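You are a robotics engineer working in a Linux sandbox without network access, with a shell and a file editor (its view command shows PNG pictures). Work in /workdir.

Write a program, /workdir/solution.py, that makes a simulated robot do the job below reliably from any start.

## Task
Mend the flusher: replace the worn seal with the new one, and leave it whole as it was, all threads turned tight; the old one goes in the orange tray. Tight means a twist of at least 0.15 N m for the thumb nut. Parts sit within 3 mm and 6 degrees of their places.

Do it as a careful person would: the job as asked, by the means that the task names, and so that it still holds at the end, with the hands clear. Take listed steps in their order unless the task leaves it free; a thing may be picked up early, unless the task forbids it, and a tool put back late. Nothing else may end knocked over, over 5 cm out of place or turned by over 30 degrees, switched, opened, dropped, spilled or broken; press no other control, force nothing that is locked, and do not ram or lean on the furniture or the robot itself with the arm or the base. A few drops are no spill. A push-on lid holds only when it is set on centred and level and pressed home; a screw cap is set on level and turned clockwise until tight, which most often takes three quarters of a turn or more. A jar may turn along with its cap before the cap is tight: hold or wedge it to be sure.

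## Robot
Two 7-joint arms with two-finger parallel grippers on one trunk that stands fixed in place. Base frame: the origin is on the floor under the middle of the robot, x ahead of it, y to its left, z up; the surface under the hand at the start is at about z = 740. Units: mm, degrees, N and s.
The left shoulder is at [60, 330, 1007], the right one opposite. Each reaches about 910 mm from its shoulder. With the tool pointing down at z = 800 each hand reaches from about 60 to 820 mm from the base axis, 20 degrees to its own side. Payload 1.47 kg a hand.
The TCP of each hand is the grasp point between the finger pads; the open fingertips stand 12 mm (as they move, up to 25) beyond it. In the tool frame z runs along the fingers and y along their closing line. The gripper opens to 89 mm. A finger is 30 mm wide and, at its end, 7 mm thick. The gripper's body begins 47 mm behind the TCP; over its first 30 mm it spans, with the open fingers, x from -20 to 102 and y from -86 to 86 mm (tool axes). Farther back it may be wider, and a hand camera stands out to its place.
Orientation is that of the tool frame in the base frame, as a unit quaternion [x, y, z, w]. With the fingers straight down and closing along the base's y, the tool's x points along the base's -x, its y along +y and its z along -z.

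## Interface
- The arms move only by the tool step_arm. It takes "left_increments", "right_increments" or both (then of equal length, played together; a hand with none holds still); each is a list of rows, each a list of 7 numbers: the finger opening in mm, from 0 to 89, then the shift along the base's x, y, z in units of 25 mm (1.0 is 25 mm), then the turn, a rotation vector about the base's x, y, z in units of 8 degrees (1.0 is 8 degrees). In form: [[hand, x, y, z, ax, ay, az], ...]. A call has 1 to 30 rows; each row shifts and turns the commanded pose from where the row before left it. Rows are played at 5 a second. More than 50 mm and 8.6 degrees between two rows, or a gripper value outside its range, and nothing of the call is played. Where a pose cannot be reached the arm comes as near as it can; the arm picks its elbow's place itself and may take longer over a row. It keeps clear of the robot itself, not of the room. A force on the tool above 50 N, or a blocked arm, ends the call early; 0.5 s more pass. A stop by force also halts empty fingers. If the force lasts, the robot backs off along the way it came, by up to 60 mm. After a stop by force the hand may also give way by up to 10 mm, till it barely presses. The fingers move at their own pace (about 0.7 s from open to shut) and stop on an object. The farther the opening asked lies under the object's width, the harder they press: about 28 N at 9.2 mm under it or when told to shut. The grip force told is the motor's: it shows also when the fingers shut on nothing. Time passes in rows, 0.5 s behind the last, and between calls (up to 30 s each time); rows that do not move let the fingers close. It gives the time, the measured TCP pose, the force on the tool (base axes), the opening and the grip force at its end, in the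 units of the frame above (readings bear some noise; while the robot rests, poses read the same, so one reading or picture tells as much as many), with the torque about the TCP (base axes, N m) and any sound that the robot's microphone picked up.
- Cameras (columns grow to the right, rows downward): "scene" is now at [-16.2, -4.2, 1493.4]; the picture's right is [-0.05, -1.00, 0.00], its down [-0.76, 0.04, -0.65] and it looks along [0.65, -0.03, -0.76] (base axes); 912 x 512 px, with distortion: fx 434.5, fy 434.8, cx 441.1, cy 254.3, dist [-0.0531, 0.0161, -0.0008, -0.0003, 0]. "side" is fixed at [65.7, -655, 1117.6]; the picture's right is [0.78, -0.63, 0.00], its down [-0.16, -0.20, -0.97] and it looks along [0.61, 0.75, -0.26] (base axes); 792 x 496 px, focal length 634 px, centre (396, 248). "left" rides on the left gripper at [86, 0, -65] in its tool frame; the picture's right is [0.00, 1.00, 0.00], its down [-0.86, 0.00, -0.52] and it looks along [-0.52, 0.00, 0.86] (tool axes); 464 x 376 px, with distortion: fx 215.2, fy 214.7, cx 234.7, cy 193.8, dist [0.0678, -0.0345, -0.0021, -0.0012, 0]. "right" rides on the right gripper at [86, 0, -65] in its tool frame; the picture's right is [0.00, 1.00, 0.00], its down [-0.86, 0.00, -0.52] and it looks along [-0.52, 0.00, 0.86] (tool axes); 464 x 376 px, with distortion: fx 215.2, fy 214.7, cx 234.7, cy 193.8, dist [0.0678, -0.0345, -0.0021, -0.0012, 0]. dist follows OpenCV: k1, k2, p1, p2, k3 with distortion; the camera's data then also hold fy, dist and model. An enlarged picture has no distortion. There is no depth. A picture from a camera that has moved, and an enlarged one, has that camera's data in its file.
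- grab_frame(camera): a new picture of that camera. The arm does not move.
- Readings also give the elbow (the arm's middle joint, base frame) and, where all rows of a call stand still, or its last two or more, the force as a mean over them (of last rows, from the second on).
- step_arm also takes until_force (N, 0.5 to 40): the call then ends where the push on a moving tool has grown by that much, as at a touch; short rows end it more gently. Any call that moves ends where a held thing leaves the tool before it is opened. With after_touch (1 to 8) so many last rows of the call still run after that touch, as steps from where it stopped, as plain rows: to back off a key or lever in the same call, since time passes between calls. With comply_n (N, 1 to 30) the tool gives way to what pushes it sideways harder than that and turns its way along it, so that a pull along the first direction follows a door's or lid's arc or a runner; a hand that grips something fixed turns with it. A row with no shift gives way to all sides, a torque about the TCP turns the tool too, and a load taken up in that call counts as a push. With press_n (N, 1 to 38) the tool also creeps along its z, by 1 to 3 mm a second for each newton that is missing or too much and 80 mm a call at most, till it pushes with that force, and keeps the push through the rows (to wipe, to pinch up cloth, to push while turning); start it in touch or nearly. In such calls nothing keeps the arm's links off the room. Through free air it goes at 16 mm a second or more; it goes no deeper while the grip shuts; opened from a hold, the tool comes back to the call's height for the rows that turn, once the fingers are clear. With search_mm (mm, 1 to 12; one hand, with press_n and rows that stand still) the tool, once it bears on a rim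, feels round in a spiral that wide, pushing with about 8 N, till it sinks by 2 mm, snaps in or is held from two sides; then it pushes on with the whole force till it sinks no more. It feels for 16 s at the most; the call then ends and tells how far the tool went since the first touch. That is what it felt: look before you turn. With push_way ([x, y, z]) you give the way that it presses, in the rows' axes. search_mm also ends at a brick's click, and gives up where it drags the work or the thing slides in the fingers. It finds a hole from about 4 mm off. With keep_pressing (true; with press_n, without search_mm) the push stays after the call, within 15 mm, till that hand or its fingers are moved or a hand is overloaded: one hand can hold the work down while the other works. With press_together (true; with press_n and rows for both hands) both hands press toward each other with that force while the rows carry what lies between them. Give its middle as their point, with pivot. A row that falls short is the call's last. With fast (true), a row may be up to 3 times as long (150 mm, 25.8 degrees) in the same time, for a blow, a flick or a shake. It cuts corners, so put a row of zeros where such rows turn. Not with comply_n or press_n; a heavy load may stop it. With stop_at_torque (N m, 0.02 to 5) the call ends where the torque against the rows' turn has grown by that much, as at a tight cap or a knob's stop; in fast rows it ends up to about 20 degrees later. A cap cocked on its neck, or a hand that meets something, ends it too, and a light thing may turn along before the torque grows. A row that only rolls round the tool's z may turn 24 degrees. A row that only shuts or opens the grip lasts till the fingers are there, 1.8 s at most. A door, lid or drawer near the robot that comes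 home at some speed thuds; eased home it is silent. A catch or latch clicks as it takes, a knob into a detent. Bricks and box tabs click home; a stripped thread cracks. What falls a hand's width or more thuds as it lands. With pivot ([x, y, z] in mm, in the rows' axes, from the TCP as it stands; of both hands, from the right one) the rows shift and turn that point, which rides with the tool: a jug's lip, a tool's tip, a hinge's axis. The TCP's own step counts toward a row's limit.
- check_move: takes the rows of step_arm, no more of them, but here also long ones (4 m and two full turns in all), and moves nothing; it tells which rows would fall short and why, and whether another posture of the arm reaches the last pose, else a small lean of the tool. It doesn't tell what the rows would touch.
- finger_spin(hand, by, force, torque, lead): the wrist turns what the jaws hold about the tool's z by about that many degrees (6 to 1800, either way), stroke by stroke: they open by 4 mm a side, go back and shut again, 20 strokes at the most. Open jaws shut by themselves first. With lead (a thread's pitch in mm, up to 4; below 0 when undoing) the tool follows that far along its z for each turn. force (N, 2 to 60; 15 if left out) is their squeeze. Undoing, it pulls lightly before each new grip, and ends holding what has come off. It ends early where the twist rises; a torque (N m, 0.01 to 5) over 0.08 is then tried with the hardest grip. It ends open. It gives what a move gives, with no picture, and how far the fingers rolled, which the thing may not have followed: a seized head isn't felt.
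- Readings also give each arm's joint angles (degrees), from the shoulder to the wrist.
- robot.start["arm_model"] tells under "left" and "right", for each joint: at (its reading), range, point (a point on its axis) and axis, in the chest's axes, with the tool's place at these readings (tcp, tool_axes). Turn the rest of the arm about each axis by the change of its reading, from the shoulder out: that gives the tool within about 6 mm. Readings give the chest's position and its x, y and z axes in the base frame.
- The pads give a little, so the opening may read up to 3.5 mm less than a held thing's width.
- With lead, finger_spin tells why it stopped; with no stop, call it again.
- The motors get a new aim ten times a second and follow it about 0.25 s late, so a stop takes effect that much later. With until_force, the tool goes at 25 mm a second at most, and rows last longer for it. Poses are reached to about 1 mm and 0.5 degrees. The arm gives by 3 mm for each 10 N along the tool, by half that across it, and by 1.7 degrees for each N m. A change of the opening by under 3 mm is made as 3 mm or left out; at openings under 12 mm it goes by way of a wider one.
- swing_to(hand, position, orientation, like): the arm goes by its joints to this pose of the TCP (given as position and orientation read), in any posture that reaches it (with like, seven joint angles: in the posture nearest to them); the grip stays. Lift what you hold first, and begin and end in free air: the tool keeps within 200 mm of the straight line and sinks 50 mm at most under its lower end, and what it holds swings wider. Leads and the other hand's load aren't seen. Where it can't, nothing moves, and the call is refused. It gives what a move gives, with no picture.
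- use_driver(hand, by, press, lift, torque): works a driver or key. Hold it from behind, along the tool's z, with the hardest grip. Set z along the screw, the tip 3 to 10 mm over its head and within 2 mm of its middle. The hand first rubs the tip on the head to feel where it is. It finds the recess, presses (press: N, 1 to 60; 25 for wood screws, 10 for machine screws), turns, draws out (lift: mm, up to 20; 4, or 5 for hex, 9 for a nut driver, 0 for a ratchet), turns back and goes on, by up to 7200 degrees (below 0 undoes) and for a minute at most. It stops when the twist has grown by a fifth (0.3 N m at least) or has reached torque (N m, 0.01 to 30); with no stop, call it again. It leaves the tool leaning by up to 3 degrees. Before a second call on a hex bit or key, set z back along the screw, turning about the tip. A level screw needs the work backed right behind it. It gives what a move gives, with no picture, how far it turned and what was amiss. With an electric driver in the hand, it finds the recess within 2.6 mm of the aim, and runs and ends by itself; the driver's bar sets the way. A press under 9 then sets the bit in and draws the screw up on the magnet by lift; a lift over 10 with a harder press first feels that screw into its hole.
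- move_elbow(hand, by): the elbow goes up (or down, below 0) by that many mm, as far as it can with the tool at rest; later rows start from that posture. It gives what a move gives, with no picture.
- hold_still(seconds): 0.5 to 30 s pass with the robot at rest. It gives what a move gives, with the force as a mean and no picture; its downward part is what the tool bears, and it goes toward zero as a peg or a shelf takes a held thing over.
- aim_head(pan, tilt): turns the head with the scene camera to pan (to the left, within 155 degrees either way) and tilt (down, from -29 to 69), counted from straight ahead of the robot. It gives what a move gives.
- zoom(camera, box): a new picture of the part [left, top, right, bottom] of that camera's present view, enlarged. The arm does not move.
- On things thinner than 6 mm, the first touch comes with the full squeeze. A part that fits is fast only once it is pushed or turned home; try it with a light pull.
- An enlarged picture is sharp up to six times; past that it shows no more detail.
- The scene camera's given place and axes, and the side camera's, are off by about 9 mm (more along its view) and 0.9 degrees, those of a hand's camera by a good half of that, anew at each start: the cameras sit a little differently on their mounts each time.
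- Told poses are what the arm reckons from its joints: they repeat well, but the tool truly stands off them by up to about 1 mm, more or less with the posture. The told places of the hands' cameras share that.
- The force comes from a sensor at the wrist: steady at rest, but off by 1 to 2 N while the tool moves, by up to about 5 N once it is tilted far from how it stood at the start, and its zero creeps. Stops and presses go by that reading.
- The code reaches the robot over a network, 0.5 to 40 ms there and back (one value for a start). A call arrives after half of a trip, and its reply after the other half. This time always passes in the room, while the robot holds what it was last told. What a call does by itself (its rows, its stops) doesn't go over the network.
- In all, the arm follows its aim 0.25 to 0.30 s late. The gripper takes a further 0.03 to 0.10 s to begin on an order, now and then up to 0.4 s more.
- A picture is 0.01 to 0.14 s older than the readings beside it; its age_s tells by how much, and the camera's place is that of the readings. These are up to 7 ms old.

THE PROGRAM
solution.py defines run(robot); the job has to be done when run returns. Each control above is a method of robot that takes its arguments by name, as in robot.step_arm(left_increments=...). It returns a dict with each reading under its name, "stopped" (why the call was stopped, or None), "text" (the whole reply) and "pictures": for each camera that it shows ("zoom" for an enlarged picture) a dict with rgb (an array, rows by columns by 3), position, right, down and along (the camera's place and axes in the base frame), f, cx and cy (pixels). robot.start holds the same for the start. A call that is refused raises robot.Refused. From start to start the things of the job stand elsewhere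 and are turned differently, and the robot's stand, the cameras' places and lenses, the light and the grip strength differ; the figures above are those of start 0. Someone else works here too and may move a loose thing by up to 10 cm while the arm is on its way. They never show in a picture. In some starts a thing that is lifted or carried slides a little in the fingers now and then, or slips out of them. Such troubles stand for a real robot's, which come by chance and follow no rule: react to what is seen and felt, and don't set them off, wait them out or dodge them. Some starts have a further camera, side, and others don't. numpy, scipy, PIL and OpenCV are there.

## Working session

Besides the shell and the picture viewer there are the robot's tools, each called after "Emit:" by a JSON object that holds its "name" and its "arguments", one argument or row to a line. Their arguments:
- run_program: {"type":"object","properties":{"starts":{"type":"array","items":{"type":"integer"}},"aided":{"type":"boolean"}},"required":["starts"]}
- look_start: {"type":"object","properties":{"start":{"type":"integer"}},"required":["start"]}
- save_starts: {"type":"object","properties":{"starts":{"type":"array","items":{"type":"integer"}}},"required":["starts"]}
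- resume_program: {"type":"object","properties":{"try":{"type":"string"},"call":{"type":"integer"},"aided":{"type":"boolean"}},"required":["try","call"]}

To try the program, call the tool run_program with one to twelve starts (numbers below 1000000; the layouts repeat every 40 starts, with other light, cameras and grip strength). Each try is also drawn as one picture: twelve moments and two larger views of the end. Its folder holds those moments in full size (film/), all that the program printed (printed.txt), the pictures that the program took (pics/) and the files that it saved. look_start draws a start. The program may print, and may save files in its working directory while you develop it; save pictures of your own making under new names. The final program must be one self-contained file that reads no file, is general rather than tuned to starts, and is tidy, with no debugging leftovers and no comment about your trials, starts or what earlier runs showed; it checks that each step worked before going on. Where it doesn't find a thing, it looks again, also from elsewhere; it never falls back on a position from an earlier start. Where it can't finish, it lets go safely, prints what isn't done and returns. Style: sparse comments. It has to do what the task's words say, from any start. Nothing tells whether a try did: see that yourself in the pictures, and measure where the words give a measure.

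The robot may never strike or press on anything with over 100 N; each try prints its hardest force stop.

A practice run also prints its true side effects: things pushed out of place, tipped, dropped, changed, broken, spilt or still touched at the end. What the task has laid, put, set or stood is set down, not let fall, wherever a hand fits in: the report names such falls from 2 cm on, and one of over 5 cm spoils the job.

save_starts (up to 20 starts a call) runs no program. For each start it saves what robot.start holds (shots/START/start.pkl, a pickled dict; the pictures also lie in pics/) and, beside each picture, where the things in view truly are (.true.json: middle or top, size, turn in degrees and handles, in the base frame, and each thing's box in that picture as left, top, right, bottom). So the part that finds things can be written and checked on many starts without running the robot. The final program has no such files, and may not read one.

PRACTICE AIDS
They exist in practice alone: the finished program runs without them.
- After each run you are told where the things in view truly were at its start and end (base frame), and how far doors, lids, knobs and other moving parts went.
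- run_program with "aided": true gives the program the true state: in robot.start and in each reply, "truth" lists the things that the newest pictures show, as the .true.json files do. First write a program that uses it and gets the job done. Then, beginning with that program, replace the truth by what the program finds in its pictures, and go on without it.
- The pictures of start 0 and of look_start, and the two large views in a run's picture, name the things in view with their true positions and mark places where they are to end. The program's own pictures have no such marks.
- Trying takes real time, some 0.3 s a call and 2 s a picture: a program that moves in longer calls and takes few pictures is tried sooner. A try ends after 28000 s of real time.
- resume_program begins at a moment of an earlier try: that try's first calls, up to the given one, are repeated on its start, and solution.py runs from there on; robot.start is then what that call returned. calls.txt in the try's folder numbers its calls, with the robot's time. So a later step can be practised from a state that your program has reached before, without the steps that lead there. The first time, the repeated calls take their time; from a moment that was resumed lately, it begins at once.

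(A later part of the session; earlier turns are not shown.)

```bash
cd /workdir; cat dev/p4_job.py; cat dev/dbg.py
```

```text
from p3_plan import *  #D
from dbg import log, err, Spy, keep  #D


# ---------------------------------------------------------------- the job

SURE = 0.38
TRAY = Shape(Drum(92, 0, 25))
PITCH, THREAD, STROKE, TWIST = 1.25, 8.0, 150.0, 0.25
HOPS = [r * np.array([np.cos(a), np.sin(a), 0]) for r, n in ((0, 1), (0.9, 5), (1.8, 8))
        for a in r + np.linspace(0, 2 * np.pi, n, endpoint=False)]


class Job:
    def __init__(self, robot):
        self.robot = robot
        self.arms = [Arm(robot, "left"), Arm(robot, "right")]
        self.worn = Part("worn seal", SEAL, "dark", 50, 3, 5.5, tilts=(34, 44), inset=-6)
        self.new = Part("new seal", SEAL, "red", 50, 3, 5.5, tilts=(34, 44), inset=-6)
        self.tube = Part("lift tube", TUBE, "white", 56, 38, 15)
        self.float = Part("float", FLOAT, "yellow", 72, 18, 10, entries=(110,))
        self.cage = Part("valve cage", CAGE, "blue", 35, 62, 12, entries=(100, 68))
        self.nut = Part("thumb nut", NUT, "white", 118, 7, 4.5, tilts=(0,))
        self.cap = Part("rod cap", CAP, "green", 136, 10, 7)
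        self.wanted = [self.new, self.tube, self.float, self.cage, self.nut, self.cap]
        self.stack = [self.worn, *self.wanted[1:]]
        self.parts = [self.worn, *self.wanted]
        self.flusher = self.tray = self.spares = self.arm = self.table = None
        self.leaflet = np.zeros((0, 3))
        self.bad_spots = []
        self.discarded = False
        self.fastened = set()

    def other(self, arm):
        return self.arms[arm is self.arms[0]]

    def built(self, but=None):
        return sum((p.shape.raised(p.rests) for p in self.stack if p is not but), SEAT)

    def loose(self):
        held = [arm.part for arm in self.arms]
        return [p for p in self.parts if p not in self.stack and p not in held]

    def things(self, but=()):
        points = [self.leaflet] + [skin(p.shape, p.base, p.axis) for p in self.loose()
                                   if p not in but and p.base is not None]
        if "flusher" not in but:
            points.append(skin(self.built(), self.flusher))
        for name, place in (("tray", self.tray), ("spares", self.spares)):
            if name not in but:
                points.append(skin(TRAY, at(place, TABLE), gap=12.0))
        return points

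    def room(self, arm, but=(), opening=None):
        other = self.other(arm)
        balls = other.balls(other.told, 89)
        ways = unit(grid(*[[-1, 0, 1]] * 3))
        return Room(arm, self.things(but) + [(balls[:, None, :3] + balls[:, None, 3:] * ways).reshape(-1, 3)], opening)

    def travel(self, arm, goal):
        for pose in self.room(arm).path(arm.aim, goal):
            arm.move(pose, 28.0 if arm.part else 42.0)

    def aside(self, arm):
        place = arm.shoulder + [270, np.sign(arm.shoulder[1]) * 120, 125]
        return Pose(place, tool(arm.heading(place)))

    def give_way(self, arm):
        if np.linalg.norm(arm.aim.place - self.aside(arm).place) > 20:
            self.travel(arm, self.aside(arm))

    # ------------------------------------------------------------ finding things

    def head_view(self, pan, tilt=50.0):
        self.robot.aim_head(pan=float(pan), tilt=float(tilt))
        return View(self.robot.grab_frame(camera="scene")["pictures"]["scene"])

    def survey(self):
        for arm in sorted(self.arms, key=lambda arm: -abs(arm.told.place[1])):
            goal = self.aside(arm)
            if arm.aim.place[2] < goal.place[2] - 10:
                arm.play(Pose(at(arm.aim.place, goal.place[2]), arm.aim.axes), 40.0)
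            arm.swing(goal)
        board = None
        for pan, tilt in ((0, 48), (15, 42), (-15, 42), (30, 55), (-30, 55)):
            view = self.head_view(pan, tilt)
            if self.flusher is None:
                self.flusher = next((at(p, TABLE) for p in patches(view, "blue", TABLE + 80, 4300)), None)
            if self.new.base is None:
                self.new.base = next((p - 4 * UP for p in patches(view, "red", TABLE + 18, 1550)), None)
            if self.tray is None:
                trays = (tray_in(view, p, 30) for p in patches(view, "orange", TABLE + 15, 15000))
                self.tray = next((place for place, whole in trays if whole), None)
            if self.flusher is not None:
                board = board or leaflet_in(view, self.flusher)
                self.table = self.table or bare_table(view, self.flusher)
            if board and self.new.base is not None and self.tray is not None:
                break
        for name, place in (("flusher", self.flusher), ("new seal", self.new.base), ("orange tray", self.tray)):
            if place is None:
                raise Trouble(f"the {name} can't be found")
        self.spares = self.new.base
        if board:
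            face = grid(np.linspace(0, 1, 26), np.linspace(-225, 225, 36))
            points = [np.column_stack([152 * face[:, 0] + x, face[:, 1], z * face[:, 0]]) for x, z in ((-8, 272), (45, 0))]
            self.leaflet = board[0] + np.vstack(points) @ turn(board[1] * UP).T
        self.arm = min(self.arms, key=lambda arm: max(apart(arm.shoulder, p) for p in (self.flusher, self.new.base)))
        log("survey", self.arm.side, err("valve seat", self.flusher), err("new seal", self.new.base), err("orange tray", self.tray), board)  #D

    def calibrate(self, arm, shape, guess):
        """Works out how the camera sits on the hand from several views of one thing; gives that thing's place."""
        arm.grip(89)
        views, places = [], []
        for swing, height, radius in ((0, 80, 50), (50, 35, 16), (-50, 35, 16), (0, 35, 16)):
            poses = (Pose(guess + (shape.height + height) * UP, tool(arm.heading(guess), tilt) @ turn([0, 0, swing]))
                     for tilt in (0, 10, 20, 32))
            pose = next((pose for pose in poses if self.room(arm).clearance(pose) > 8), None)
            if pose is None:
                continue
            self.travel(arm, pose)
            points = skin(shape, guess)
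            for reach in (radius, 130):
                view = arm.look(around(points[points[:, 2] > guess[2] + shape.height - 70], reach))
                fits = search(view, shape, guess, reach, depth=14)
                log("cal", swing, reach, [(f.base - guess, round(f.score, 2)) for f in fits[:1]])  #D
                if fits and fits[0].score > SURE:
                    if apart(fits[0].base, guess) > 25:
                        views, places = [], []
                    views.append(view)
                    places.append(fits[0].base)
                    guess = at(fits[0].base, guess[2])
                    break
        if len(views) >= 3:
            rows = np.vstack([np.hstack([np.eye(3)[:, :2], -view.axes]) for view in views])
            solved = np.linalg.lstsq(rows, (np.array(places) - guess).ravel(), rcond=None)[0]
            fit = refine(views, shape, guess + at(solved, 0), mount=arm.mount + np.append(solved[2:], np.zeros(3)),
                         loose=1.0, reaches=(7, 6, 5, 4, 3, 2, 1.5, 1.5))
            log("mount", fit.mount, round(fit.score, 2), err("valve seat" if shape is not SEAL else "worn seal", fit.base))  #D
            if fit.score > SURE:
                arm.mount, arm.calibrated = fit.mount, True
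                return fit.base
        return guess

    def sight_flusher(self, arm):
        """Measures the flusher's place from where the hand is, even if its last part isn't home; gives the view."""
        shapes = [self.built()]
        for part in self.stack[-1:]:
            shapes += [self.built(part), self.built(part).amid(Shape(Drum(part.shape.radius, part.home, ROD + 20)))]
        top = max([p.rests + p.shape.height for p in self.stack if p.shape.radius > 20] + [50])
        frame = Shape(Drum(34, top - 12, top), Drum(8, top, self.built().height))
        for radius in (4, 25, 125):
            view = arm.look(around(skin(frame, self.flusher), radius))
            for shape in shapes:
                fits = search(view, shape, self.flusher, radius)
                log("  flusher", radius, [round(f.score, 2) for f in fits], fits and err("valve seat", fits[0].base))  #D
                if fits and fits[0].score > SURE + 0.04:
                    self.flusher = fits[0].base
                    return view
        raise Trouble("the flusher isn't where it was")

    def sight_rod(self, arm):
        """The parts have play on the rod, so the aim is taken from its tip."""
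        tip = Shape(Drum(4, ROD - 12, ROD, 1.2))
        view = arm.look(around(skin(tip, self.flusher), 4))
        fit = search(view, tip.amid(self.built()), self.flusher, 2.0)[0]
        log("  rod", round(fit.score, 2), fit.base - self.flusher, err("valve seat", fit.base))  #D
        keep("rod", view, base=fit.base)  #D
        if fit.score > SURE and apart(fit.base, self.flusher) < 2.5:
            self.flusher = fit.base

    def level_on_rod(self, view, part):
        """The height at which the part shows on the rod, if it does."""
        levels = np.arange(part.home - 2, ROD + 3, 0.8)
        shapes = [part.shape.amid(self.built(part).raised(-level)) for level in levels]
        scores = [sweep(view, shape, self.flusher + level * UP, UP, grid(*[span(1, 1)] * 2, [0.0]), 0.8).max()
                  for shape, level in zip(shapes, levels)]
        fit = max((refine([view], shapes[i], self.flusher + levels[i] * UP, give=(0.7, 0.7, 2))
                   for i in np.argsort(scores)[-3:]), key=lambda fit: fit.score)
        log("  level", part.name, round(fit.base[2] - TABLE - part.home, 2), round(fit.score, 2))  #D
        return fit.base[2] - TABLE if fit.score > SURE else None

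    def sight_part(self, arm, part):
        for radius in (5, 30):
            view = arm.look(around(skin(part.shape, part.base), radius))
            fits = search(view, part.shape, part.base, radius)
            log("  sight", part.name, radius, [round(f.score, 2) for f in fits], fits and err(part.name, fits[0].base, part))  #D
            if fits and fits[0].score > SURE:
                part.base = fits[0].base
                return True
        return False

    def sight_hold(self, arm):
        """Measures how the part sits in the fingers; tells whether it has slid."""
        part, (place, axes) = arm.part, arm.told
        base, axis = arm.held()
        shape = SEAL.squeezed(axes, arm.width / part.width) if part.shape is SEAL else part.shape
        view = arm.look(around(skin(part.shape, base, axis), 9))
        view.load = None
        keep("hold", view, base=base, axis=axis, name=part.name)  #D
        still = refine([view], shape, base, axis, (1, 1, 0.1), 0.1, reaches=(5, 4, 3, 2, 1.5, 1.5))
        shifts = grid(span(13, 0.7), [0.0], span(13, 0.7)) @ axes.T + axes[:, 1] * ((still.base - base) @ axes[:, 1])
        starts = []
        for tilt in span(30, 5):
            way = turn(tilt * axes[:, 1]) @ axis
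            middle = base + part.level * (axis - way)
            scores = sweep(view, shape, middle, way, shifts, 0.7)
            starts.append((scores.max(), middle + shifts[scores.argmax()], way))
        slid = max((refine([view], shape, b, way, (3, 3, 3), 3.0) for _, b, way in sorted(starts, key=lambda s: s[0])[-4:]),
                   key=lambda fit: fit.score)
        fit = slid if slid.score > still.score + 0.12 else still
        log("  hold", part.name, round(still.score, 2), (still.base - base) @ axes, "|", round(slid.score, 2), (slid.base - base) @ axes, np.degrees((slid.axis - axis) @ axes), "SLID" if fit is slid else "", "true", err(part.name, fit.base, part))  #D
        if fit.score > SURE - 0.1:
            arm.hold = Hold((fit.base - place) @ axes, fit.axis @ axes)
        return fit is slid

    def seek(self, part):
        raise Trouble(f"the {part.name} can't be found")

    # ------------------------------------------------------------ taking and setting down

    def close_on(self, arm, part, base, axis=UP):
        arm.grip(part.width - 12)
        hold = Hold((base - arm.told.place) @ arm.told.axes * [1, 0, 1], axis @ arm.told.axes)
        arm.part, arm.hold = part, hold
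        log("  grip", part.name, arm.width, arm.force)  #D
        arm.check_hold()

    def over_flusher(self, arm, holds, part, rises, hover, back=0.0):
        """Brings the hand over the flusher and sights it; gives the view and the pose for the part at height 0."""
        for _ in range(4):
            before = self.flusher
            pose = self.room(arm, ["flusher"], part.width + 16).choose(holds, before, rises)[1]
            if pose is None:
                raise Trouble("the flusher is out of reach")
            self.travel(arm, Pose(pose.place + hover * UP - back * unit(at(pose.axes[:, 0], 0)), pose.axes))
            view = self.sight_flusher(arm)
            if apart(before, self.flusher) < 4:
                if self.cap not in self.stack:
                    self.sight_rod(arm)
                return view, Pose(pose.place + self.flusher - before, pose.axes)
        raise Trouble("the flusher doesn't hold still")

    def over_part(self, part):
        """Opens the hand over the uppermost part on the rod and measures its height."""
        arm = self.arm
        arm.opening = part.width + 16
        hover = self.built().height + 18 - part.level + part.bite
        view, pose = self.over_flusher(arm, part.holds(False), part, (part.rests, ROD + 8), hover)
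        level = self.level_on_rod(view, part)
        if level is None:
            self.stack.remove(part)
            part.base, part.last_seen = None, self.flusher
            raise Lost(f"the {part.name} isn't on the rod")
        part.rests = part.home if abs(level - part.home) < 1.2 else level
        return pose

    def reach_down(self, arm, pose, part):
        arm.move(Pose(at(pose.place, arm.aim.place[2]), pose.axes), 20.0)
        if not arm.feel(pose, 6):
            raise Trouble(f"the fingers met something on the way to the {part.name}")

    def take_off(self, part):
        arm = self.arm
        pose = self.over_part(part)
        self.reach_down(arm, raised(pose, part.rests), part)
        self.fastened.discard(part)
        if part is self.nut:
            self.unscrew(pose)
        else:
            self.close_on(arm, part, self.flusher + part.rests * UP)
        self.stack.remove(part)
        above = Pose(at(arm.aim.place, pose.place[2] + ROD + 9), arm.aim.axes)
        if not any(arm.feel(above, force) for force in ((25, 35) if part is self.cap else (5, 5, 8))):
            self.stack.append(part)
            arm.let_go(part.width + 16)
            raise Trouble(f"the {part.name} sticks on the rod")

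    def stroke(self, pose, way, **options):
        """Turns the open hand back, then the nut by one stroke (way 1 is clockwise), about the wrist's middle."""
        arm, nut = self.arm, self.nut
        for swing in (0, way * STROKE / 2):
            arm.move(Pose(pose.place + nut.rests * UP, turn(swing * UP) @ tool(arm.heading(self.flusher))))
        arm.spin(by=way * STROKE, lead=way * PITCH, **options)
        nut.rests = float(np.clip(nut.rests - way * PITCH * STROKE / 360, nut.home, nut.home + THREAD))

    def unscrew(self, pose):
        arm, nut = self.arm, self.nut
        for _ in range(30):
            if nut.rests >= nut.home + THREAD - 0.3 or "come off" in arm.stopped:
                self.close_on(arm, nut, self.flusher + nut.rests * UP)
                if arm.feel(raised(arm.aim, 7), 3, 1.4):
                    return
                arm.let_go(nut.width + 16)
            self.stroke(pose, -1, force=30)
        raise Trouble("the thumb nut doesn't come off")

    def tighten(self):
        arm, nut = self.arm, self.nut
        pose = self.over_part(nut)
        self.reach_down(arm, raised(pose, nut.rests), nut)
        for _ in range(int((nut.rests - nut.home) / PITCH * 360 / STROKE) + 5):
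            self.stroke(pose, 1, torque=TWIST)
            if arm.stopped:
                break
        tight = "rose to the torque" in arm.stopped
        self.withdraw(arm)
        self.over_part(nut)
        if not tight or nut.rests != nut.home:
            raise Trouble("the thumb nut isn't tight")
        self.fastened.add(nut)

    def withdraw(self, arm):
        """Straight up, till the fingers are above what stands close by."""
        tips = arm.aim.place[2] - 28
        points = np.vstack(self.things())
        close = points[np.linalg.norm((points - arm.aim.place)[:, :2], axis=1) < 50]
        rise = close[:, 2].max(initial=TABLE + 15) + 12 - tips
        if rise > 0 and not arm.feel(raised(arm.aim, rise), 8):
            raise Trouble("the hand is caught")

    def park(self, arm, users):
        """Stands what the arm holds on the table, where the users can take it up again."""
        part = arm.part
        places, edge = self.table
        places, edge = places[edge > 45], edge[edge > 45]
        gaps = cKDTree(np.vstack(self.things() + self.bad_spots)[:, :2]).query(places[:, :2])[0]
        cost = np.linalg.norm(places - self.flusher, axis=1) - 2 * np.minimum(gaps, 90) - np.minimum(edge, 110)
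        for user in users:
            cost += 3 * np.maximum(np.linalg.norm((places - user.shoulder)[:, :2], axis=1) - 600, 0)
        room = self.room(arm, opening=part.width + 16)
        for place in places[gaps > 55][np.argsort(cost[gaps > 55])][:80]:
            pose = room.choose([arm.hold], place, (0, 60))[1]
            if pose is not None and room.clearance(pose) > 15:
                self.travel(arm, raised(pose, 35))
                self.set_down(arm, place)
                return
        raise Trouble(f"there is no room for the {part.name}")

    def set_down(self, arm, place):
        part = arm.part
        self.sight_hold(arm)
        pose = pose_for(arm.hold, place, heading_of(arm.aim))
        arm.move(raised(pose, 30), 20.0)
        touched = not (arm.feel(raised(pose, 11), 4) and arm.feel(raised(pose, -12), 3, 1.2))
        log("  down", part.name, round(arm.aim.place[2] - pose.place[2], 1), arm.force)  #D
        if not touched or arm.aim.place[2] - pose.place[2] > 14:
            self.bad_spots.append(skin(CAP, place))
            raise Trouble(f"there is no flat top under the {part.name}")
        part.base, part.axis = at(arm.held()[0], place[2]), UP
        arm.let_go(part.width + 14)
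        arm.move(raised(arm.aim, part.headroom + 25), 15.0)
        if not self.sight_part(arm, part):
            part.base, part.last_seen = None, place
            raise Lost(f"the {part.name} doesn't stand where it was put")

    def grasp_for(self, arm, part):
        return self.room(arm, [part, "spares", "tray"], part.width + 16).choose(
            part.holds(part.base[2] < TABLE + 8), part.base, (0, part.headroom + 25))[1]

    def pick(self, arm, part):
        self.give_way(self.other(arm))
        if not arm.calibrated:
            part.base = self.calibrate(arm, part.shape, part.base)
            return
        for _ in range(4):
            before, pose = part.base, self.grasp_for(arm, part)
            if pose is None:
                raise Trouble(f"the {part.name} is out of reach")
            arm.opening = part.width + 16
            self.travel(arm, raised(pose, part.headroom + 25))
            if not self.sight_part(arm, part):
                part.base, part.last_seen = None, before
                raise Lost(f"the {part.name} isn't where it was")
            if apart(before, part.base) < 4:
                self.reach_down(arm, Pose(pose.place + part.base - before, pose.axes), part)
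                self.close_on(arm, part, part.base)
                arm.move(raised(arm.aim, 30), 10.0)
                return
        raise Trouble(f"the {part.name} doesn't hold still")

    def discard(self, arm):
        for _ in range(4):
            before = self.tray
            pose = self.room(arm, ["tray"], self.worn.width + 14).choose([arm.hold], before, (8, 90))[1]
            if pose is None:
                self.park(arm, self.arms)
                return
            self.travel(arm, raised(pose, 90))
            place, whole = tray_in(arm.look(), before, 110)
            log("  tray", whole, place is not None and err("orange tray", place))  #D
            if place is None:
                break
            self.tray = place
            if whole and apart(before, place) < 10:
                self.set_down(arm, before)
                place, whole = tray_in(arm.look(), before, 50)
                self.discarded = place is not None and apart(place, self.worn.base) < 40
                return
        raise Trouble("the orange tray isn't where it was")

    # ------------------------------------------------------------ putting on

    def thread(self, arm, pose, entry):
        """Lowers the held part past the height at which it has to find a hole or a shaft; gives the pose that did it."""
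        for hop in HOPS:
            aim = Pose(pose.place + hop, pose.axes)
            arm.feel(raised(aim, entry + 2), 6)
            if arm.feel(raised(aim, entry - 5), 4, 1.2):
                return aim
            level = arm.aim.place[2] - pose.place[2]
            log("   caught", arm.part.name, round(level - entry, 1), hop, arm.told.place - arm.aim.place, arm.force)  #D
            if level < entry - 1.7 and (arm.part is self.cap or arm.feel(raised(aim, entry - 5), 8, 1.2)):
                return aim
            arm.feel(raised(aim, max(level, entry) + 2), 8)
        raise Trouble(f"the {arm.part.name} doesn't go on")

    def put_on(self, part):
        arm = self.arm
        end = part.home + THREAD * (part is self.nut)
        for _ in range(3):
            pose = self.over_flusher(arm, [arm.hold], part, (end, ROD + 12), ROD + 12, part.shape.radius + 10)[1]
            if not self.sight_hold(arm):
                break
        pose = pose_for(arm.hold, self.flusher, heading_of(pose))
        arm.move(raised(pose, ROD + 8), 20.0)
        for entry in part.entries:
            pose = self.thread(arm, pose, entry)
        if part is self.cap:
            arm.feel(raised(pose, end - 12), 22, 1.2)
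        for z, step, force in [(end + 4, 5.0, 5), (end + 4, 2.0, 8), (end + 4, 2.0, 11), (end - 6, 1.2, 4)]:
            if arm.aim.place[2] - pose.place[2] > z + 1 and part is not self.cap:
                arm.feel(raised(pose, z), force, step)
        log("   on", part.name, round(arm.told.place[2] - pose.place[2] - end, 1), arm.force)  #D
        part.rests = end
        self.stack.append(part)
        arm.let_go(part.width + 16)
        self.withdraw(arm)
        self.over_part(part)

    def press_cap(self):
        arm, cap = self.arm, self.cap
        if cap.rests != cap.home:
            pose = raised(self.over_part(cap), cap.level - cap.bite + cap.shape.height)
            arm.grip(0)
            arm.move(raised(pose, cap.rests + 6), 20.0)
            arm.feel(raised(pose, cap.home - 20), 22, 1.2)
            self.withdraw(arm)
            self.over_part(cap)
        if cap.rests != cap.home:
            raise Trouble("the rod cap isn't home")
        self.fastened.add(cap)

    # ------------------------------------------------------------ the order of work

    def step(self):
        """Does the next thing that is due; tells whether there was one."""
        arm = self.arm
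        if arm is None:
            self.survey()
            return True
        holder = next((a for a in self.arms if a.part), None)
        missing = [p for p in self.loose() if p.base is None]
        top = self.stack[-1] if self.stack else None
        in_order = self.stack == self.wanted[:len(self.stack)]
        due = self.wanted[len(self.stack)] if in_order and top is not self.cap else None
        if not arm.calibrated:
            self.flusher = self.calibrate(arm, self.built(), self.flusher)
        elif holder and holder.part is self.worn:
            self.discard(holder)
        elif holder is arm and arm.part is due and self.discarded:
            self.put_on(due)
        elif holder:
            self.park(holder, [arm] if holder is arm else self.arms)
        elif missing:
            self.seek(missing[0])
        elif not in_order:
            self.take_off(top)
        elif not self.discarded:
            self.pick(min(self.arms, key=lambda a: apart(a.shoulder, self.tray)), self.worn)
        elif top is self.nut and top not in self.fastened:
            self.tighten()
        elif top is self.cap and top not in self.fastened:
            self.press_cap()
        elif top and top.rests != top.home:
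            self.take_off(top)
        elif due:
            self.pick(arm, due)
        else:
            return False
        return True

    def work(self):
        troubles = 0
        for _ in range(90):
            try:
                if not self.step():
                    return
            except Trouble as trouble:
                log("TROUBLE", trouble)  #D
                print("Trouble:", trouble)  #D
                troubles += 1
                if troubles > 3:
                    raise
                for arm in self.arms:
                    if not arm.part:
                        self.withdraw(arm)
        raise Trouble("the work doesn't get on")


def run(robot):
    robot = Spy(robot)  #D
    job = Job(robot)
    try:
        job.work()
        for arm in job.arms:
            job.give_way(arm)
    except Trouble as trouble:
        print("Not done:", trouble)
import numpy as np, time
np.set_printoptions(precision=1,suppress=True,linewidth=250)
S={'t':0,'truth':{},'n':0,'t0':time.time(),'lines':[]}
def log(*a):
    S['lines'].append(' '.join([f"[{S['n']} {S['t']:.0f}s]"]+[str(x).replace('array','').replace('np.float64','') for x in a]))
    with open('log.txt','a') as f: f.write(S['lines'][-1]+'\n')
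def err(name,p,part=None):
    t=S['truth'].get(name)
    if t is None: return f'at {np.round(p,1)}'
    c=np.array(t.get('centre',t.get('top')),float)
    if part is not None: c[2]-=part.shape.height/2
    d=np.array(p)-c
    return f"err {np.round(d if part is not None else d[:2],1)}"+(f" tilt {t['tilt']}" if t.get('tilt') else '')
class Spy:
    def __init__(s,r):
        s.r=r; s.start=r.start; s.Refused=r.Refused; s.note(r.start)
    def note(s,r):
        S['t']=r.get('time_s',S['t'])
        for t in r.get('truth',[]) or []: S['truth'][t['name']]=t
    def __getattr__(s,n):
        f=getattr(s.r,n)
        def g(**k):
            r=f(**k); S['n']+=1; s.note(r)
            extra=[l for l in r['text'].split('\n') if l.strip() and not l.startswith(('left_','right_','chest','head','time_s','stopped')) and 'allow a turn' not in l]
            if n not in('zoom','grab_frame','aim_head'):
                h=k.get('hand') or ('left' if 'left_increments' in k else 'right')
                odd=r.get('stopped') and 'until_force' not in k
                if extra or odd or n!='step_arm':
                    log('      #',n,{a:b for a,b in k.items() if not isinstance(b,list)},'|',r.get('stopped'),extra,r[h+'_position'],r[h+'_gripper_width'],np.round(r[h+'_joint angles']))
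                with open('trace.txt','a') as fh:
                    rows=k.get(h+'_increments') or [[0]*7]
                    fh.write(f"{S['n']} {S['t']} {n} {h} n{len(rows)} g{rows[0][0]:.0f} d{np.round(np.sum(rows,0)[1:4]*25,1)} p{r[h+'_position']} F{r[h+'_ft_force']} T{r[h+'_wrist_torque']} w{r[h+'_gripper_width']} j{np.round(r[h+'_joint angles'])} {r.get('stopped')} {extra}\n")
            return r
        return g

def keep(kind,view,**k):
    import pickle
    S['k']=S.get('k',0)+1
    d=dict(kind=kind,n=S['n'],rgb=view.rgb.astype(np.uint8),eye=view.eye,axes=view.axes,f=view.f,c=view.c,dist=view.dist,fingers=view.fingers,load=view.load and ([tuple(d) for d in view.load[0].drums],*view.load[1:]),**k)
    with open('views.pkl','ab') as f: pickle.dump(d,f)
```

Emit:
{"name": "run_program", "arguments": {
  "starts": [0,1,2,3],
  "aided": true
}}

```text
start 0: the program ran to its end; ended at 831 s after 376 calls; force stops 0; side effects: none; picture: runs/013_start0/film.png
truly, at the start (base frame, mm): valve seat middle [621.0, 203.0, 813.0], turned -110.0 degrees; new seal middle [638.0, 368.0, 757.0], turned -81.0 degrees; valve cage middle [621.0, 203.0, 816.0], turned -110.0 degrees; thumb nut middle [621.0, 203.0, 864.0], turned -110.0 degrees; rod cap middle [621.0, 203.0, 884.0], turned -110.0 degrees; worn seal middle [621.0, 203.0, 793.0], turned -110.0 degrees; orange tray top [595.0, -285.0, 744.0], turned -90.0 degrees; spares tray middle [638.0, 368.0, 749.0], turned -81.0 degrees
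truly, at the end (base frame, mm): valve seat middle [620.0, 205.0, 813.0], turned -163.0 degrees; new seal middle [620.0, 205.0, 793.0], turned -148.0 degrees; valve cage middle [619.0, 205.0, 816.0], turned -163.0 degrees; thumb nut middle [620.0, 205.0, 864.0], turned -166.0 degrees; rod cap middle [620.0, 205.0, 884.0], turned -113.0 degrees; worn seal middle [595.0, -283.0, 747.0], turned -148.0 degrees; orange tray top [595.0, -285.0, 744.0], turned -90.0 degrees

start 1: the program ran to its end; ended at 861 s after 409 calls; force stops 0; side effects: none; picture: runs/013_start1/film.png
truly, at the start (base frame, mm): valve seat middle [580.0, 204.0, 813.0], turned -86.0 degrees; new seal middle [621.0, 349.0, 757.0], turned -99.0 degrees; valve cage middle [580.0, 204.0, 816.0], turned -86.0 degrees; thumb nut middle [580.0, 204.0, 864.0], turned -86.0 degrees; rod cap middle [580.0, 204.0, 884.0], turned -86.0 degrees; orange tray top [597.0, -309.0, 744.0], turned -98.0 degrees
truly, at the end (base frame, mm): valve seat middle [579.0, 204.0, 813.0], turned -90.0 degrees; valve cage middle [579.0, 204.0, 816.0], turned -90.0 degrees; thumb nut middle [579.0, 204.0, 864.0], turned -96.0 degrees; rod cap middle [579.0, 204.0, 884.0], turned -87.0 degrees; worn seal middle [597.0, -307.0, 747.0], turned -158.0 degrees; orange tray top [597.0, -309.0, 744.0], turned -98.0 degrees
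truly, parts that move: green mailer left front ear turns from 90 (shut) to 0 (open) degrees: -0 at the start, -0 to -0 on the way, -0 at the end
Trouble: the left arm didn't get where it was sent (fell short)

start 2: the program ran to its end; ended at 797 s after 377 calls; force stops 0; side effects: none; picture: runs/013_start2/film.png
truly, at the start (base frame, mm): valve seat middle [513.0, 275.0, 813.0], turned -137.0 degrees; new seal middle [640.0, 441.0, 757.0], turned -93.0 degrees; valve cage middle [513.0, 275.0, 816.0], turned -137.0 degrees; thumb nut middle [513.0, 275.0, 864.0], turned -137.0 degrees; rod cap middle [513.0, 275.0, 884.0], turned -137.0 degrees; worn seal middle [513.0, 275.0, 793.0], turned -137.0 degrees; orange tray top [627.0, -190.0, 744.0], turned -98.0 degrees
truly, at the end (base frame, mm): valve seat middle [513.0, 275.0, 813.0], turned -137.0 degrees; new seal middle [513.0, 276.0, 793.0], turned -116.0 degrees; valve cage middle [512.0, 276.0, 816.0], turned -137.0 degrees; thumb nut middle [513.0, 275.0, 864.0], turned -138.0 degrees; rod cap middle [513.0, 275.0, 884.0], turned -138.0 degrees; worn seal middle [629.0, -187.0, 747.0], turned -173.0 degrees; orange tray top [627.0, -190.0, 744.0], turned -98.0 degrees

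start 3: the program ran to its end; ended at 850 s after 399 calls; force stops 0; side effects: none; picture: runs/013_start3/film.png
truly, at the start (base frame, mm): valve seat middle [493.0, -13.0, 813.0], turned -128.0 degrees; new seal middle [712.0, 362.0, 757.0], turned -103.0 degrees; valve cage middle [493.0, -13.0, 816.0], turned -128.0 degrees; thumb nut middle [493.0, -13.0, 864.0], turned -128.0 degrees; rod cap middle [493.0, -13.0, 884.0], turned -128.0 degrees; worn seal middle [493.0, -13.0, 793.0], turned -128.0 degrees; orange tray top [718.0, -264.0, 744.0], turned -111.0 degrees
truly, at the end (base frame, mm): valve seat middle [493.0, -13.0, 813.0], turned -144.0 degrees; new seal middle [493.0, -14.0, 793.0], turned -163.0 degrees; valve cage middle [493.0, -14.0, 816.0], turned -144.0 degrees; thumb nut middle [493.0, -13.0, 864.0], turned -145.0 degrees; rod cap middle [493.0, -13.0, 884.0], turned -128.0 degrees; worn seal middle [719.0, -265.0, 747.0], turned -168.0 degrees; orange tray top [719.0, -264.0, 744.0], turned -111.0 degrees
```

```bash
cd /workdir/runs; cut -c1-260 013_start0/log.txt
```

```text
[2 5s]       # swing_to {'hand': 'left'} | None [] [329.7, 449.5, 1131.6] 88.8 [-41. -35.  11. 120.   6.  94.  -7.]
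[3 8s]       # swing_to {'hand': 'right'} | None [] [329.7, -450.1, 1131.6] 88.8 [-41. -34.  11. 120.   6.  94.  -7.]
[5 10s] survey left err [-10.    3.7] err [-7.2  4.5] err [8.7 7.7] (([800.4,  72.5, 740. ]), (352.0))
[10 18s] cal 0 50 [(([15.2, -7.9,  9.5]), 0.64)]
[12 24s] cal 50 16 [(([-5.9, -2.5,  8.3]), 0.61)]
[14 28s] cal -50 16 [(([6.5, 8.3, 8.6]), 0.65)]
[16 30s] cal 0 16 [(([-1.3, -5.5,  8.5]), 0.61)]
[16 30s] mount [-3.3 -0.1 10.3 -0.4  0.2 -0.3] 0.69 err [-1.   0.2]
[18 32s]   flusher 4 [0.68, 0.35, 0.23] err [-1.1  0.2]
[18 32s]   level rod cap 0.12 0.69
[21 37s]   grip rod cap 21.6 [-0.3 -1.7  0.2]
[22 38s]       # step_arm {'until_force': 25} | None ['heard: pop'] [619.7, 204.3, 924.0] 21.6 [-18.  26.  37.  95. -17.  64.  11.]
[25 41s]   hold rod cap 0.63 [-0.1  0.   0. ] | 0.7 [ 1.2  0.  -0.7] [-1.4 -0.1  0. ]  true err [-1.3 -0.2 -0.2] tilt 1
[28 47s]   down rod cap 0.1 [0.2 0.6 0.3]
[31 49s]   sight rod cap 5 [0.6, 0.22, 0.18] err [-0.1 -0.1 -0.5]
[34 53s]   flusher 4 [0.65, 0.65, 0.19] err [-1.2  0.1]
[35 53s]   rod 0.59 [0.1 0.  0. ] err [-1.1  0.1]
[35 53s]   level thumb nut 0.69 0.57
[40 71s]       # finger_spin {'hand': 'left', 'by': -150.0, 'lead': -1.25, 'force': 30} | None ['fingers rolled: -150.0', 'strokes: 2'] [620.6, 203.1, 886.2] 44.7 [ -4.  26.  20.  98. -10.  58.  82.]
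[43 87s]       # finger_spin {'hand': 'left', 'by': -150.0, 'lead': -1.25, 'force': 30} | None ['fingers rolled: -150.0', 'strokes: 2'] [620.7, 203.2, 887.1] 44.7 [-1. 25. 16. 98. -8. 58. 80.]
[46 104s]       # finger_spin {'hand': 'left', 'by': -150.0, 'lead': -1.25, 'force': 30} | None ['fingers rolled: -150.0', 'strokes: 2'] [620.8, 203.0, 886.9] 44.7 [ 2. 25. 13. 98. -6. 58. 79.]
[49 120s]       # finger_spin {'hand': 'left', 'by': -150.0, 'lead': -1.25, 'force': 30} | None ['fingers rolled: -150.0', 'strokes: 2'] [620.7, 203.1, 888.0] 44.1 [ 4. 24. 10. 98. -5. 58. 78.]
[52 135s]       # finger_spin {'hand': 'left', 'by': -150.0, 'lead': -1.25, 'force': 30} | None ['fingers rolled: -150.0', 'strokes: 2'] [620.7, 202.9, 889.2] 44.1 [ 6. 24.  8. 98. -4. 58. 78.]
[55 151s]       # finger_spin {'hand': 'left', 'by': -150.0, 'lead': -1.25, 'force': 30} | None ['fingers rolled: -150.0', 'strokes: 2'] [620.8, 203.4, 889.2] 44.3 [ 8. 24.  5. 98. -3. 58. 77.]
[58 167s]       # finger_spin {'hand': 'left', 'by': -150.0, 'lead': -1.25, 'force': 30} | None ['fingers rolled: -150.0', 'strokes: 2'] [620.9, 203.1, 888.9] 44.7 [10. 24.  3. 98. -1. 58. 76.]
[61 183s]       # finger_spin {'hand': 'left', 'by': -150.0, 'lead': -1.25, 'force': 30} | None ['fingers rolled: -150.0', 'strokes: 2'] [620.7, 203.1, 889.3] 44.7 [12. 24.  1. 98. -0. 58. 75.]
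[64 199s]       # finger_spin {'hand': 'left', 'by': -150.0, 'lead': -1.25, 'force': 30} | None ['fingers rolled: -150.0', 'strokes: 2'] [620.5, 202.5, 890.4] 44.3 [13. 24. -1. 99.  1. 57. 75.]
[67 215s]       # finger_spin {'hand': 'left', 'by': -150.0, 'lead': -1.25, 'force': 30} | None ['fingers rolled: -150.0', 'strokes: 2'] [620.1, 202.1, 891.5] 43.7 [14. 24. -2. 98.  1. 58. 75.]
[70 231s]       # finger_spin {'hand': 'left', 'by': -150.0, 'lead': -1.25, 'force': 30} | None ['fingers rolled: -150.0', 'strokes: 2'] [620.5, 202.3, 891.2] 44.1 [15. 24. -3. 97.  1. 59. 74.]
[73 246s]       # finger_spin {'hand': 'left', 'by': -150.0, 'lead': -1.25, 'force': 30} | None ['fingers rolled: -150.0', 'strokes: 2'] [620.5, 202.7, 892.2] 44.3 [16. 24. -4. 98.  2. 58. 74.]
[76 262s]       # finger_spin {'hand': 'left', 'by': -150.0, 'lead': -1.25, 'force': 30} | None ['fingers rolled: -150.0', 'strokes: 2'] [620.7, 203.5, 893.2] 44.7 [16. 24. -4. 98.  2. 58. 74.]
[79 278s]       # finger_spin {'hand': 'left', 'by': -150.0, 'lead': -1.25, 'force': 30} | None ['fingers rolled: -150.0', 'strokes: 2'] [620.3, 202.6, 892.7] 44.7 [17. 24. -5. 98.  2. 58. 73.]
[82 292s]       # finger_spin {'hand': 'left', 'by': -150.0, 'lead': -1.25, 'force': 30} | it has come off its thread and is still held ['fingers rolled: -150.0', 'strokes: 2'] [620.5, 203.0, 898.0] 29.6 [17. 24. -5. 97.  3. 59. 73.]
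[83 292s]   grip thumb nut 29.6 [0.3 0.  0. ]
[89 300s]   hold thumb nut 0.11 [ 0.6 -0.2  0. ] | 0.62 [-0.6  0.  -4.2] [ 0.  -0.1  0. ] SLID true err [-0.7  0.2  0.3]
[92 305s]   down thumb nut -0.0 [ 0.3 -0.2 -0.2]
[95 307s]   sight thumb nut 5 [0.61, 0.61, 0.18] err [-0.5 -0.2  0. ]
[98 310s]   flusher 4 [0.57, 0.55, 0.24] err [-1.9 -0.1]
[99 310s]   rod 0.65 [0.4 0.2 0. ] err [-1.5  0.1]
[99 310s]   level valve cage 0.22 0.75
[102 316s]   grip valve cage 57.5 [ 0.2  0.2 -0.4]
[106 325s]   hold valve cage 0.76 [ 0.2  0.5 -0.2] | 0.79 [ 0.2  0.4 -0.3] [ 0.1  0.1 -0. ]  true err [-1.1 -0.5  0.1]
[109 330s]   down valve cage 0.1 [ 0.5 -0.2  0.2]
[112 333s]   sight valve cage 5 [0.74, 0.74, 0.3] err [-0.6 -0.2  0.5]
[115 335s]   flusher 4 [0.56, 0.27, 0.25] err [-1.5  0.3]
[116 335s]   rod 0.62 [-0.  -0.1  0. ] err [-1.5  0.2]
[116 335s]   level float 0.2 0.83
[119 341s]   grip float 43.7 [0.  0.2 0.4]
[123 348s]   hold float 0.72 [-0.4 -0.2 -0. ] | 0.72 [-0.4 -0.2 -0. ] [ 0.1 -0.  -0. ]  true err [-1.1  0.1 -0.3]
[126 354s]   down float 0.0 [ 0.5 -0.1  0. ]
[129 356s]   sight float 5 [0.76, 0.76, 0.19] err [-1.   0.4  0. ]
[132 358s]   flusher 4 [0.65, 0.65, 0.55] err [-1.6 -0.2]
[133 358s]   rod 0.57 [0.3 0.1 0. ] err [-1.3 -0.1]
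[133 358s]   level lift tube 0.52 0.71
[136 365s]   grip lift tube 23.5 [ 0.  -0.3  0. ]
[141 373s]   hold lift tube 0.61 [0.6 0.2 0. ] | 0.61 [0.5 0.2 0.1] [ 0.1 -0.1  0. ]  true err [-0.7  0.2 -0.4]
[144 379s]   down lift tube 0.1 [0.3 0.2 0. ]
[147 381s]   sight lift tube 5 [0.67, 0.67, 0.2] err [-1.   0.1  0. ]
[150 384s]   flusher 4 [0.75, 0.33, 0.29] err [-1.3  0.1]
[151 384s]   rod 0.79 [-0.1 -0.2  0. ] err [-1.4 -0.1]
[151 384s]   level worn seal -0.44 0.81
[154 391s]   grip worn seal 44.3 [-0.3  0.2 -0.3]
[158 401s]   tray True err [-0.3  1.7]
[160 402s]   tray True err [-0.3  2.7]
[161 402s]   hold worn seal 0.42 [0.5 0.5 0.4] | 0.54 [ 0.8  0.4 -0.2] [-5.6 -0.1 -3.3]  true err [-1.1 -0.3  0.2] tilt 1
[164 406s]   down worn seal 9.3 [-0.4  0.2  1.1]
[167 408s]   sight worn seal 5 [0.89, 0.89, 0.23] err [-0.7 -0.2  0. ]
[173 415s]   sight new seal 5 [0.9, 0.37, 0.07] err [-0.4 -0.2  0. ]
[175 416s]   sight new seal 5 [0.88, 0.35, 0.24] err [-0.4 -0.   0. ]
[178 421s]   grip new seal 44.3 [-0.1  0.1 -0.1]
[183 426s]   flusher 4 [0.67, 0.3, 0.29] err [-1.2 -0.4]
[184 426s]   rod 0.91 [0.  0.7 0. ] err [-1.2  0.3]
[185 426s]   hold new seal 0.43 [0.1 0.1 0.1] | 0.6 [ 1.2 -0.1 -0.9] [-5.8 -0.4 -3.4] SLID true err [-0.1 -0.1  0.3] tilt 1
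[187 427s]   flusher 4 [0.68, 0.26, 0.26] err [-1.1  0.2]
[188 427s]   rod 0.8 [ 0.  -0.1  0. ] err [-1.1  0.1]
[189 427s]   hold new seal 0.56 [-0.1  0.   0. ] | 0.58 [-0.3  0.   0.3] [0.2 0.1 0.1]  true err [-0.8 -0.1  1. ] tilt 6
[197 443s]    on new seal 23.5 [0.  0.  0.1]
[201 450s]   flusher 4 [0.7, 0.35, 0.31] err [-1.1  0. ]
[202 450s]   rod 0.79 [0. 0. 0.] err [-1.1  0.1]
[202 450s]   level new seal -0.07 0.85
[205 453s]   sight lift tube 5 [0.7, 0.7, 0.2] err [-0.4 -0.1  0. ]
[208 457s]   grip lift tube 23.5 [0.  0.1 1.9]
[213 463s]   flusher 4 [0.65, 0.64, 0.51] err [-1.2  0. ]
[214 463s]   rod 0.7 [ 0.1 -0.   0. ] err [-1.1 -0. ]
[215 463s]   hold lift tube 0.62 [-0.1  0.   0.1] | 0.64 [-0.4  0.   0.2] [ 0.3 -0.1  0. ]  true err [-0.6  0.4  0.1] tilt 1
[220 474s]    on lift tube 0.1 [0.7 0.1 0. ]
[224 480s]   flusher 4 [0.63, 0.62, 0.44] err [-0.9 -0.2]
[225 480s]   rod 0.56 [-0.2  0.1  0. ] err [-1.1 -0.1]
[225 480s]   level lift tube 0.13 0.74
[228 483s]   sight float 5 [0.78, 0.78, 0.23] err [-0.6  0.5  0. ]
[231 487s]   grip float 43.7 [ 0.3  0.2 -0.1]
[235 491s]   flusher 4 [0.62, 0.42, 0.28] err [-0.9 -0.1]
[236 491s]   rod 0.73 [-0.4  0.2  0. ] err [-1.3  0.1]
[237 491s]   hold float 0.75 [-0.3  0.3  0. ] | 0.76 [-0.3  0.3  0. ] [ 0.1  0.1 -0. ]  true err [-0.9 -0.3  0.5]
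[244 502s]    on float 0.1 [0.5 0.4 0.3]
[248 508s]   flusher 4 [0.55, 0.43, 0.29] err [-1.   0.3]
[249 508s]   rod 0.63 [-0.4 -0.1  0. ] err [-1.5  0.3]
[249 508s]   level float 0.13 0.79
[252 511s]   sight valve cage 5 [0.79, 0.79, 0.3] err [-0.4 -0.3  0.5]
[255 516s]   grip valve cage 57.1 [ 0.4  0.4 -0.1]
[259 522s]   flusher 4 [0.64, 0.31, 0.31] err [-1.3  0. ]
[260 522s]   rod 0.68 [-0. -0.  0.] err [-1.3 -0. ]
[261 522s]   hold valve cage 0.8 [ 0.2  0.2 -0. ] | 0.8 [ 0.1  0.2 -0.1] [0.1 0.  0. ]  true err [-1.1 -0.3  0.2]
[270 537s]    on valve cage 0.2 [0.5 0.  0.1]
[274 544s]   flusher 4 [0.61, 0.61, 0.23] err [-2.1  0. ]
[275 544s]   rod 0.62 [0.7 0.1 0. ] err [-1.4  0.1]
[275 544s]   level valve cage 0.03 0.76
[278 547s]   sight thumb nut 5 [0.62, 0.38, 0.34] err [-0.5 -0.   0. ]
[281 551s]   grip thumb nut 29.6 [ 0.4 -0.3  1.9]
[285 555s]   flusher 4 [0.64, 0.64, 0.26] err [-2.1 -0.1]
[286 555s]   rod 0.68 [0.6 0.4 0. ] err [-1.6  0.4]
[287 555s]   hold thumb nut 0.66 [-0.1 -0.4  0. ] | 0.66 [-0.3 -0.4  0.2] [ 0.2 -0.1  0. ]  true err [-1.1 -0.2  0.2]
[292 562s]    on thumb nut -0.3 [ 0.8  0.2 -0.1]
[296 566s]   flusher 4 [0.46, 0.39, 0.37] err [-2.   0.1]
[297 566s]   rod 0.57 [ 0.8 -0.   0. ] err [-1.2  0.1]
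[297 566s]   level thumb nut 7.5 0.59
[299 567s]   flusher 4 [0.48, 0.45, 0.16] err [-2.   0.1]
[300 567s]   rod 0.53 [0.7 0.  0. ] err [-1.3  0.1]
[300 567s]   level thumb nut 7.44 0.6
[305 582s]       # finger_spin {'hand': 'left', 'by': 150.0, 'lead': 1.25, 'torque': 0.25} | None ['fingers rolled: 150.0', 'strokes: 2'] [620.5, 202.8, 892.5] 44.7 [-18.  29.  37.  97. -20.  61. -62.]
[308 595s]       # finger_spin {'hand': 'left', 'by': 150.0, 'lead': 1.25, 'torque': 0.25} | None ['fingers rolled: 150.0', 'strokes: 2'] [620.5, 203.0, 892.1] 44.7 [-10.  26.  27.  98. -14.  59. -66.]
[311 608s]       # finger_spin {'hand': 'left', 'by': 150.0, 'lead': 1.25, 'torque': 0.25} | None ['fingers rolled: 150.0', 'strokes: 2'] [620.3, 203.0, 892.0] 44.7 [ -6.  26.  22.  98. -11.  59. -68.]
[314 622s]       # finger_spin {'hand': 'left', 'by': 150.0, 'lead': 1.25, 'torque': 0.25} | None ['fingers rolled: 150.0', 'strokes: 2'] [620.3, 203.7, 890.3] 44.3 [ -5.  26.  20.  98. -10.  59. -68.]
[317 635s]       # finger_spin {'hand': 'left', 'by': 150.0, 'lead': 1.25, 'torque': 0.25} | None ['fingers rolled: 150.0', 'strokes: 2'] [620.4, 203.8, 890.4] 43.7 [ -4.  25.  20.  98. -10.  58. -68.]
[320 648s]       # finger_spin {'hand': 'left', 'by': 150.0, 'lead': 1.25, 'torque': 0.25} | None ['fingers rolled: 150.0', 'strokes: 2'] [620.4, 203.6, 890.5] 44.3 [ -4.  25.  19.  98.  -9.  59. -69.]
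[323 662s]       # finger_spin {'hand': 'left', 'by': 150.0, 'lead': 1.25, 'torque': 0.25} | None ['fingers rolled: 150.0', 'strokes: 2'] [620.5, 203.8, 889.0] 44.7 [ -3.  25.  19.  98.  -9.  58. -69.]
[326 674s]       # finger_spin {'hand': 'left', 'by': 150.0, 'lead': 1.25, 'torque': 0.25} | None ['fingers rolled: 150.0', 'strokes: 2'] [620.6, 203.4, 888.5] 44.7 [ -3.  25.  18.  98.  -9.  58. -69.]
[329 688s]       # finger_spin {'hand': 'left', 'by': 150.0, 'lead': 1.25, 'torque': 0.25} | None ['fingers rolled: 150.0', 'strokes: 2'] [620.2, 203.6, 887.7] 44.7 [ -2.  25.  18.  98.  -9.  58. -69.]
[332 701s]       # finger_spin {'hand': 'left', 'by': 150.0, 'lead': 1.25, 'torque': 0.25} | None ['fingers rolled: 150.0', 'strokes: 2'] [620.3, 203.3, 888.6] 44.1 [ -2.  25.  18.  98.  -9.  58. -69.]
[335 714s]       # finger_spin {'hand': 'left', 'by': 150.0, 'lead': 1.25, 'torque': 0.25} | None ['fingers rolled: 150.0', 'strokes: 2'] [620.4, 202.8, 887.0] 44.1 [ -2.  25.  18.  98.  -9.  58. -69.]
[338 727s]       # finger_spin {'hand': 'left', 'by': 150.0, 'lead': 1.25, 'torque': 0.25} | None ['fingers rolled: 150.0', 'strokes: 2'] [620.4, 203.4, 886.8] 44.3 [ -2.  25.  17.  98.  -9.  58. -69.]
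[341 741s]       # finger_spin {'hand': 'left', 'by': 150.0, 'lead': 1.25, 'torque': 0.25} | None ['fingers rolled: 150.0', 'strokes: 2'] [620.3, 202.9, 886.2] 44.7 [ -2.  25.  17.  98.  -9.  58. -69.]
[344 754s]       # finger_spin {'hand': 'left', 'by': 150.0, 'lead': 1.25, 'torque': 0.25} | None ['fingers rolled: 150.0', 'strokes: 2'] [620.5, 203.5, 885.5] 44.7 [ -2.  25.  17.  98.  -8.  58. -70.]
[347 778s]       # finger_spin {'hand': 'left', 'by': 150.0, 'lead': 1.25, 'torque': 0.25} | None ['fingers rolled: 150.0', 'strokes: 4'] [619.9, 203.9, 886.3] 44.3 [ -3.  26.  19.  98. -10.  58. -79.]
[350 796s]       # finger_spin {'hand': 'left', 'by': 150.0, 'lead': 1.25, 'torque': 0.25} | the twist at the wrist rose to the torque asked for ['fingers rolled: 1.0', 'strokes: 2'] [618.7, 203.7, 885.1] 44.7 [16. 24. -4. 99.  2. 57. 62.]
[353 800s]   flusher 4 [0.49, 0.45, 0.24] err [-1.5  0.2]
[354 800s]   rod 0.56 [ 0.4 -0.4  0. ] err [-1.1 -0.2]
[354 800s]   level thumb nut 0.28 0.55
[357 803s]   sight rod cap 5 [0.61, 0.24, 0.18] err [ 0.1 -0.4 -0.5]
[360 807s]   grip rod cap 21.6 [ 0.6  0.4 -0.4]
[364 812s]   flusher 4 [0.53, 0.52, 0.34] err [-1.6  0.5]
[365 812s]   rod 0.68 [ 0.3 -0.5  0. ] err [-1.3  0.1]
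[366 812s]   hold rod cap 0.63 [-0.8  0.3 -0.1] | 0.69 [ 0.8 -0.  -1.2] [-1.   0.7  0. ]  true err [-1.3  0.6 -0.4] tilt 1
[369 817s]    caught rod cap -2.6 [0. 0. 0.] [ 0.1 -0.1  0. ] [ 0.1  0.7 -0.4]
[370 821s]       # step_arm {'until_force': 22} | None ['heard: snap'] [620.5, 204.5, 903.5] 21.6 [ 9. 23.  4. 98. -2. 59.  2.]
[370 821s]    on rod cap -0.2 [-7.1  2.5 15.7]
[374 826s]   flusher 4 [0.47, 0.46, 0.34] err [-1.5  0.5]
[374 826s]   level rod cap 0.09 0.68
```

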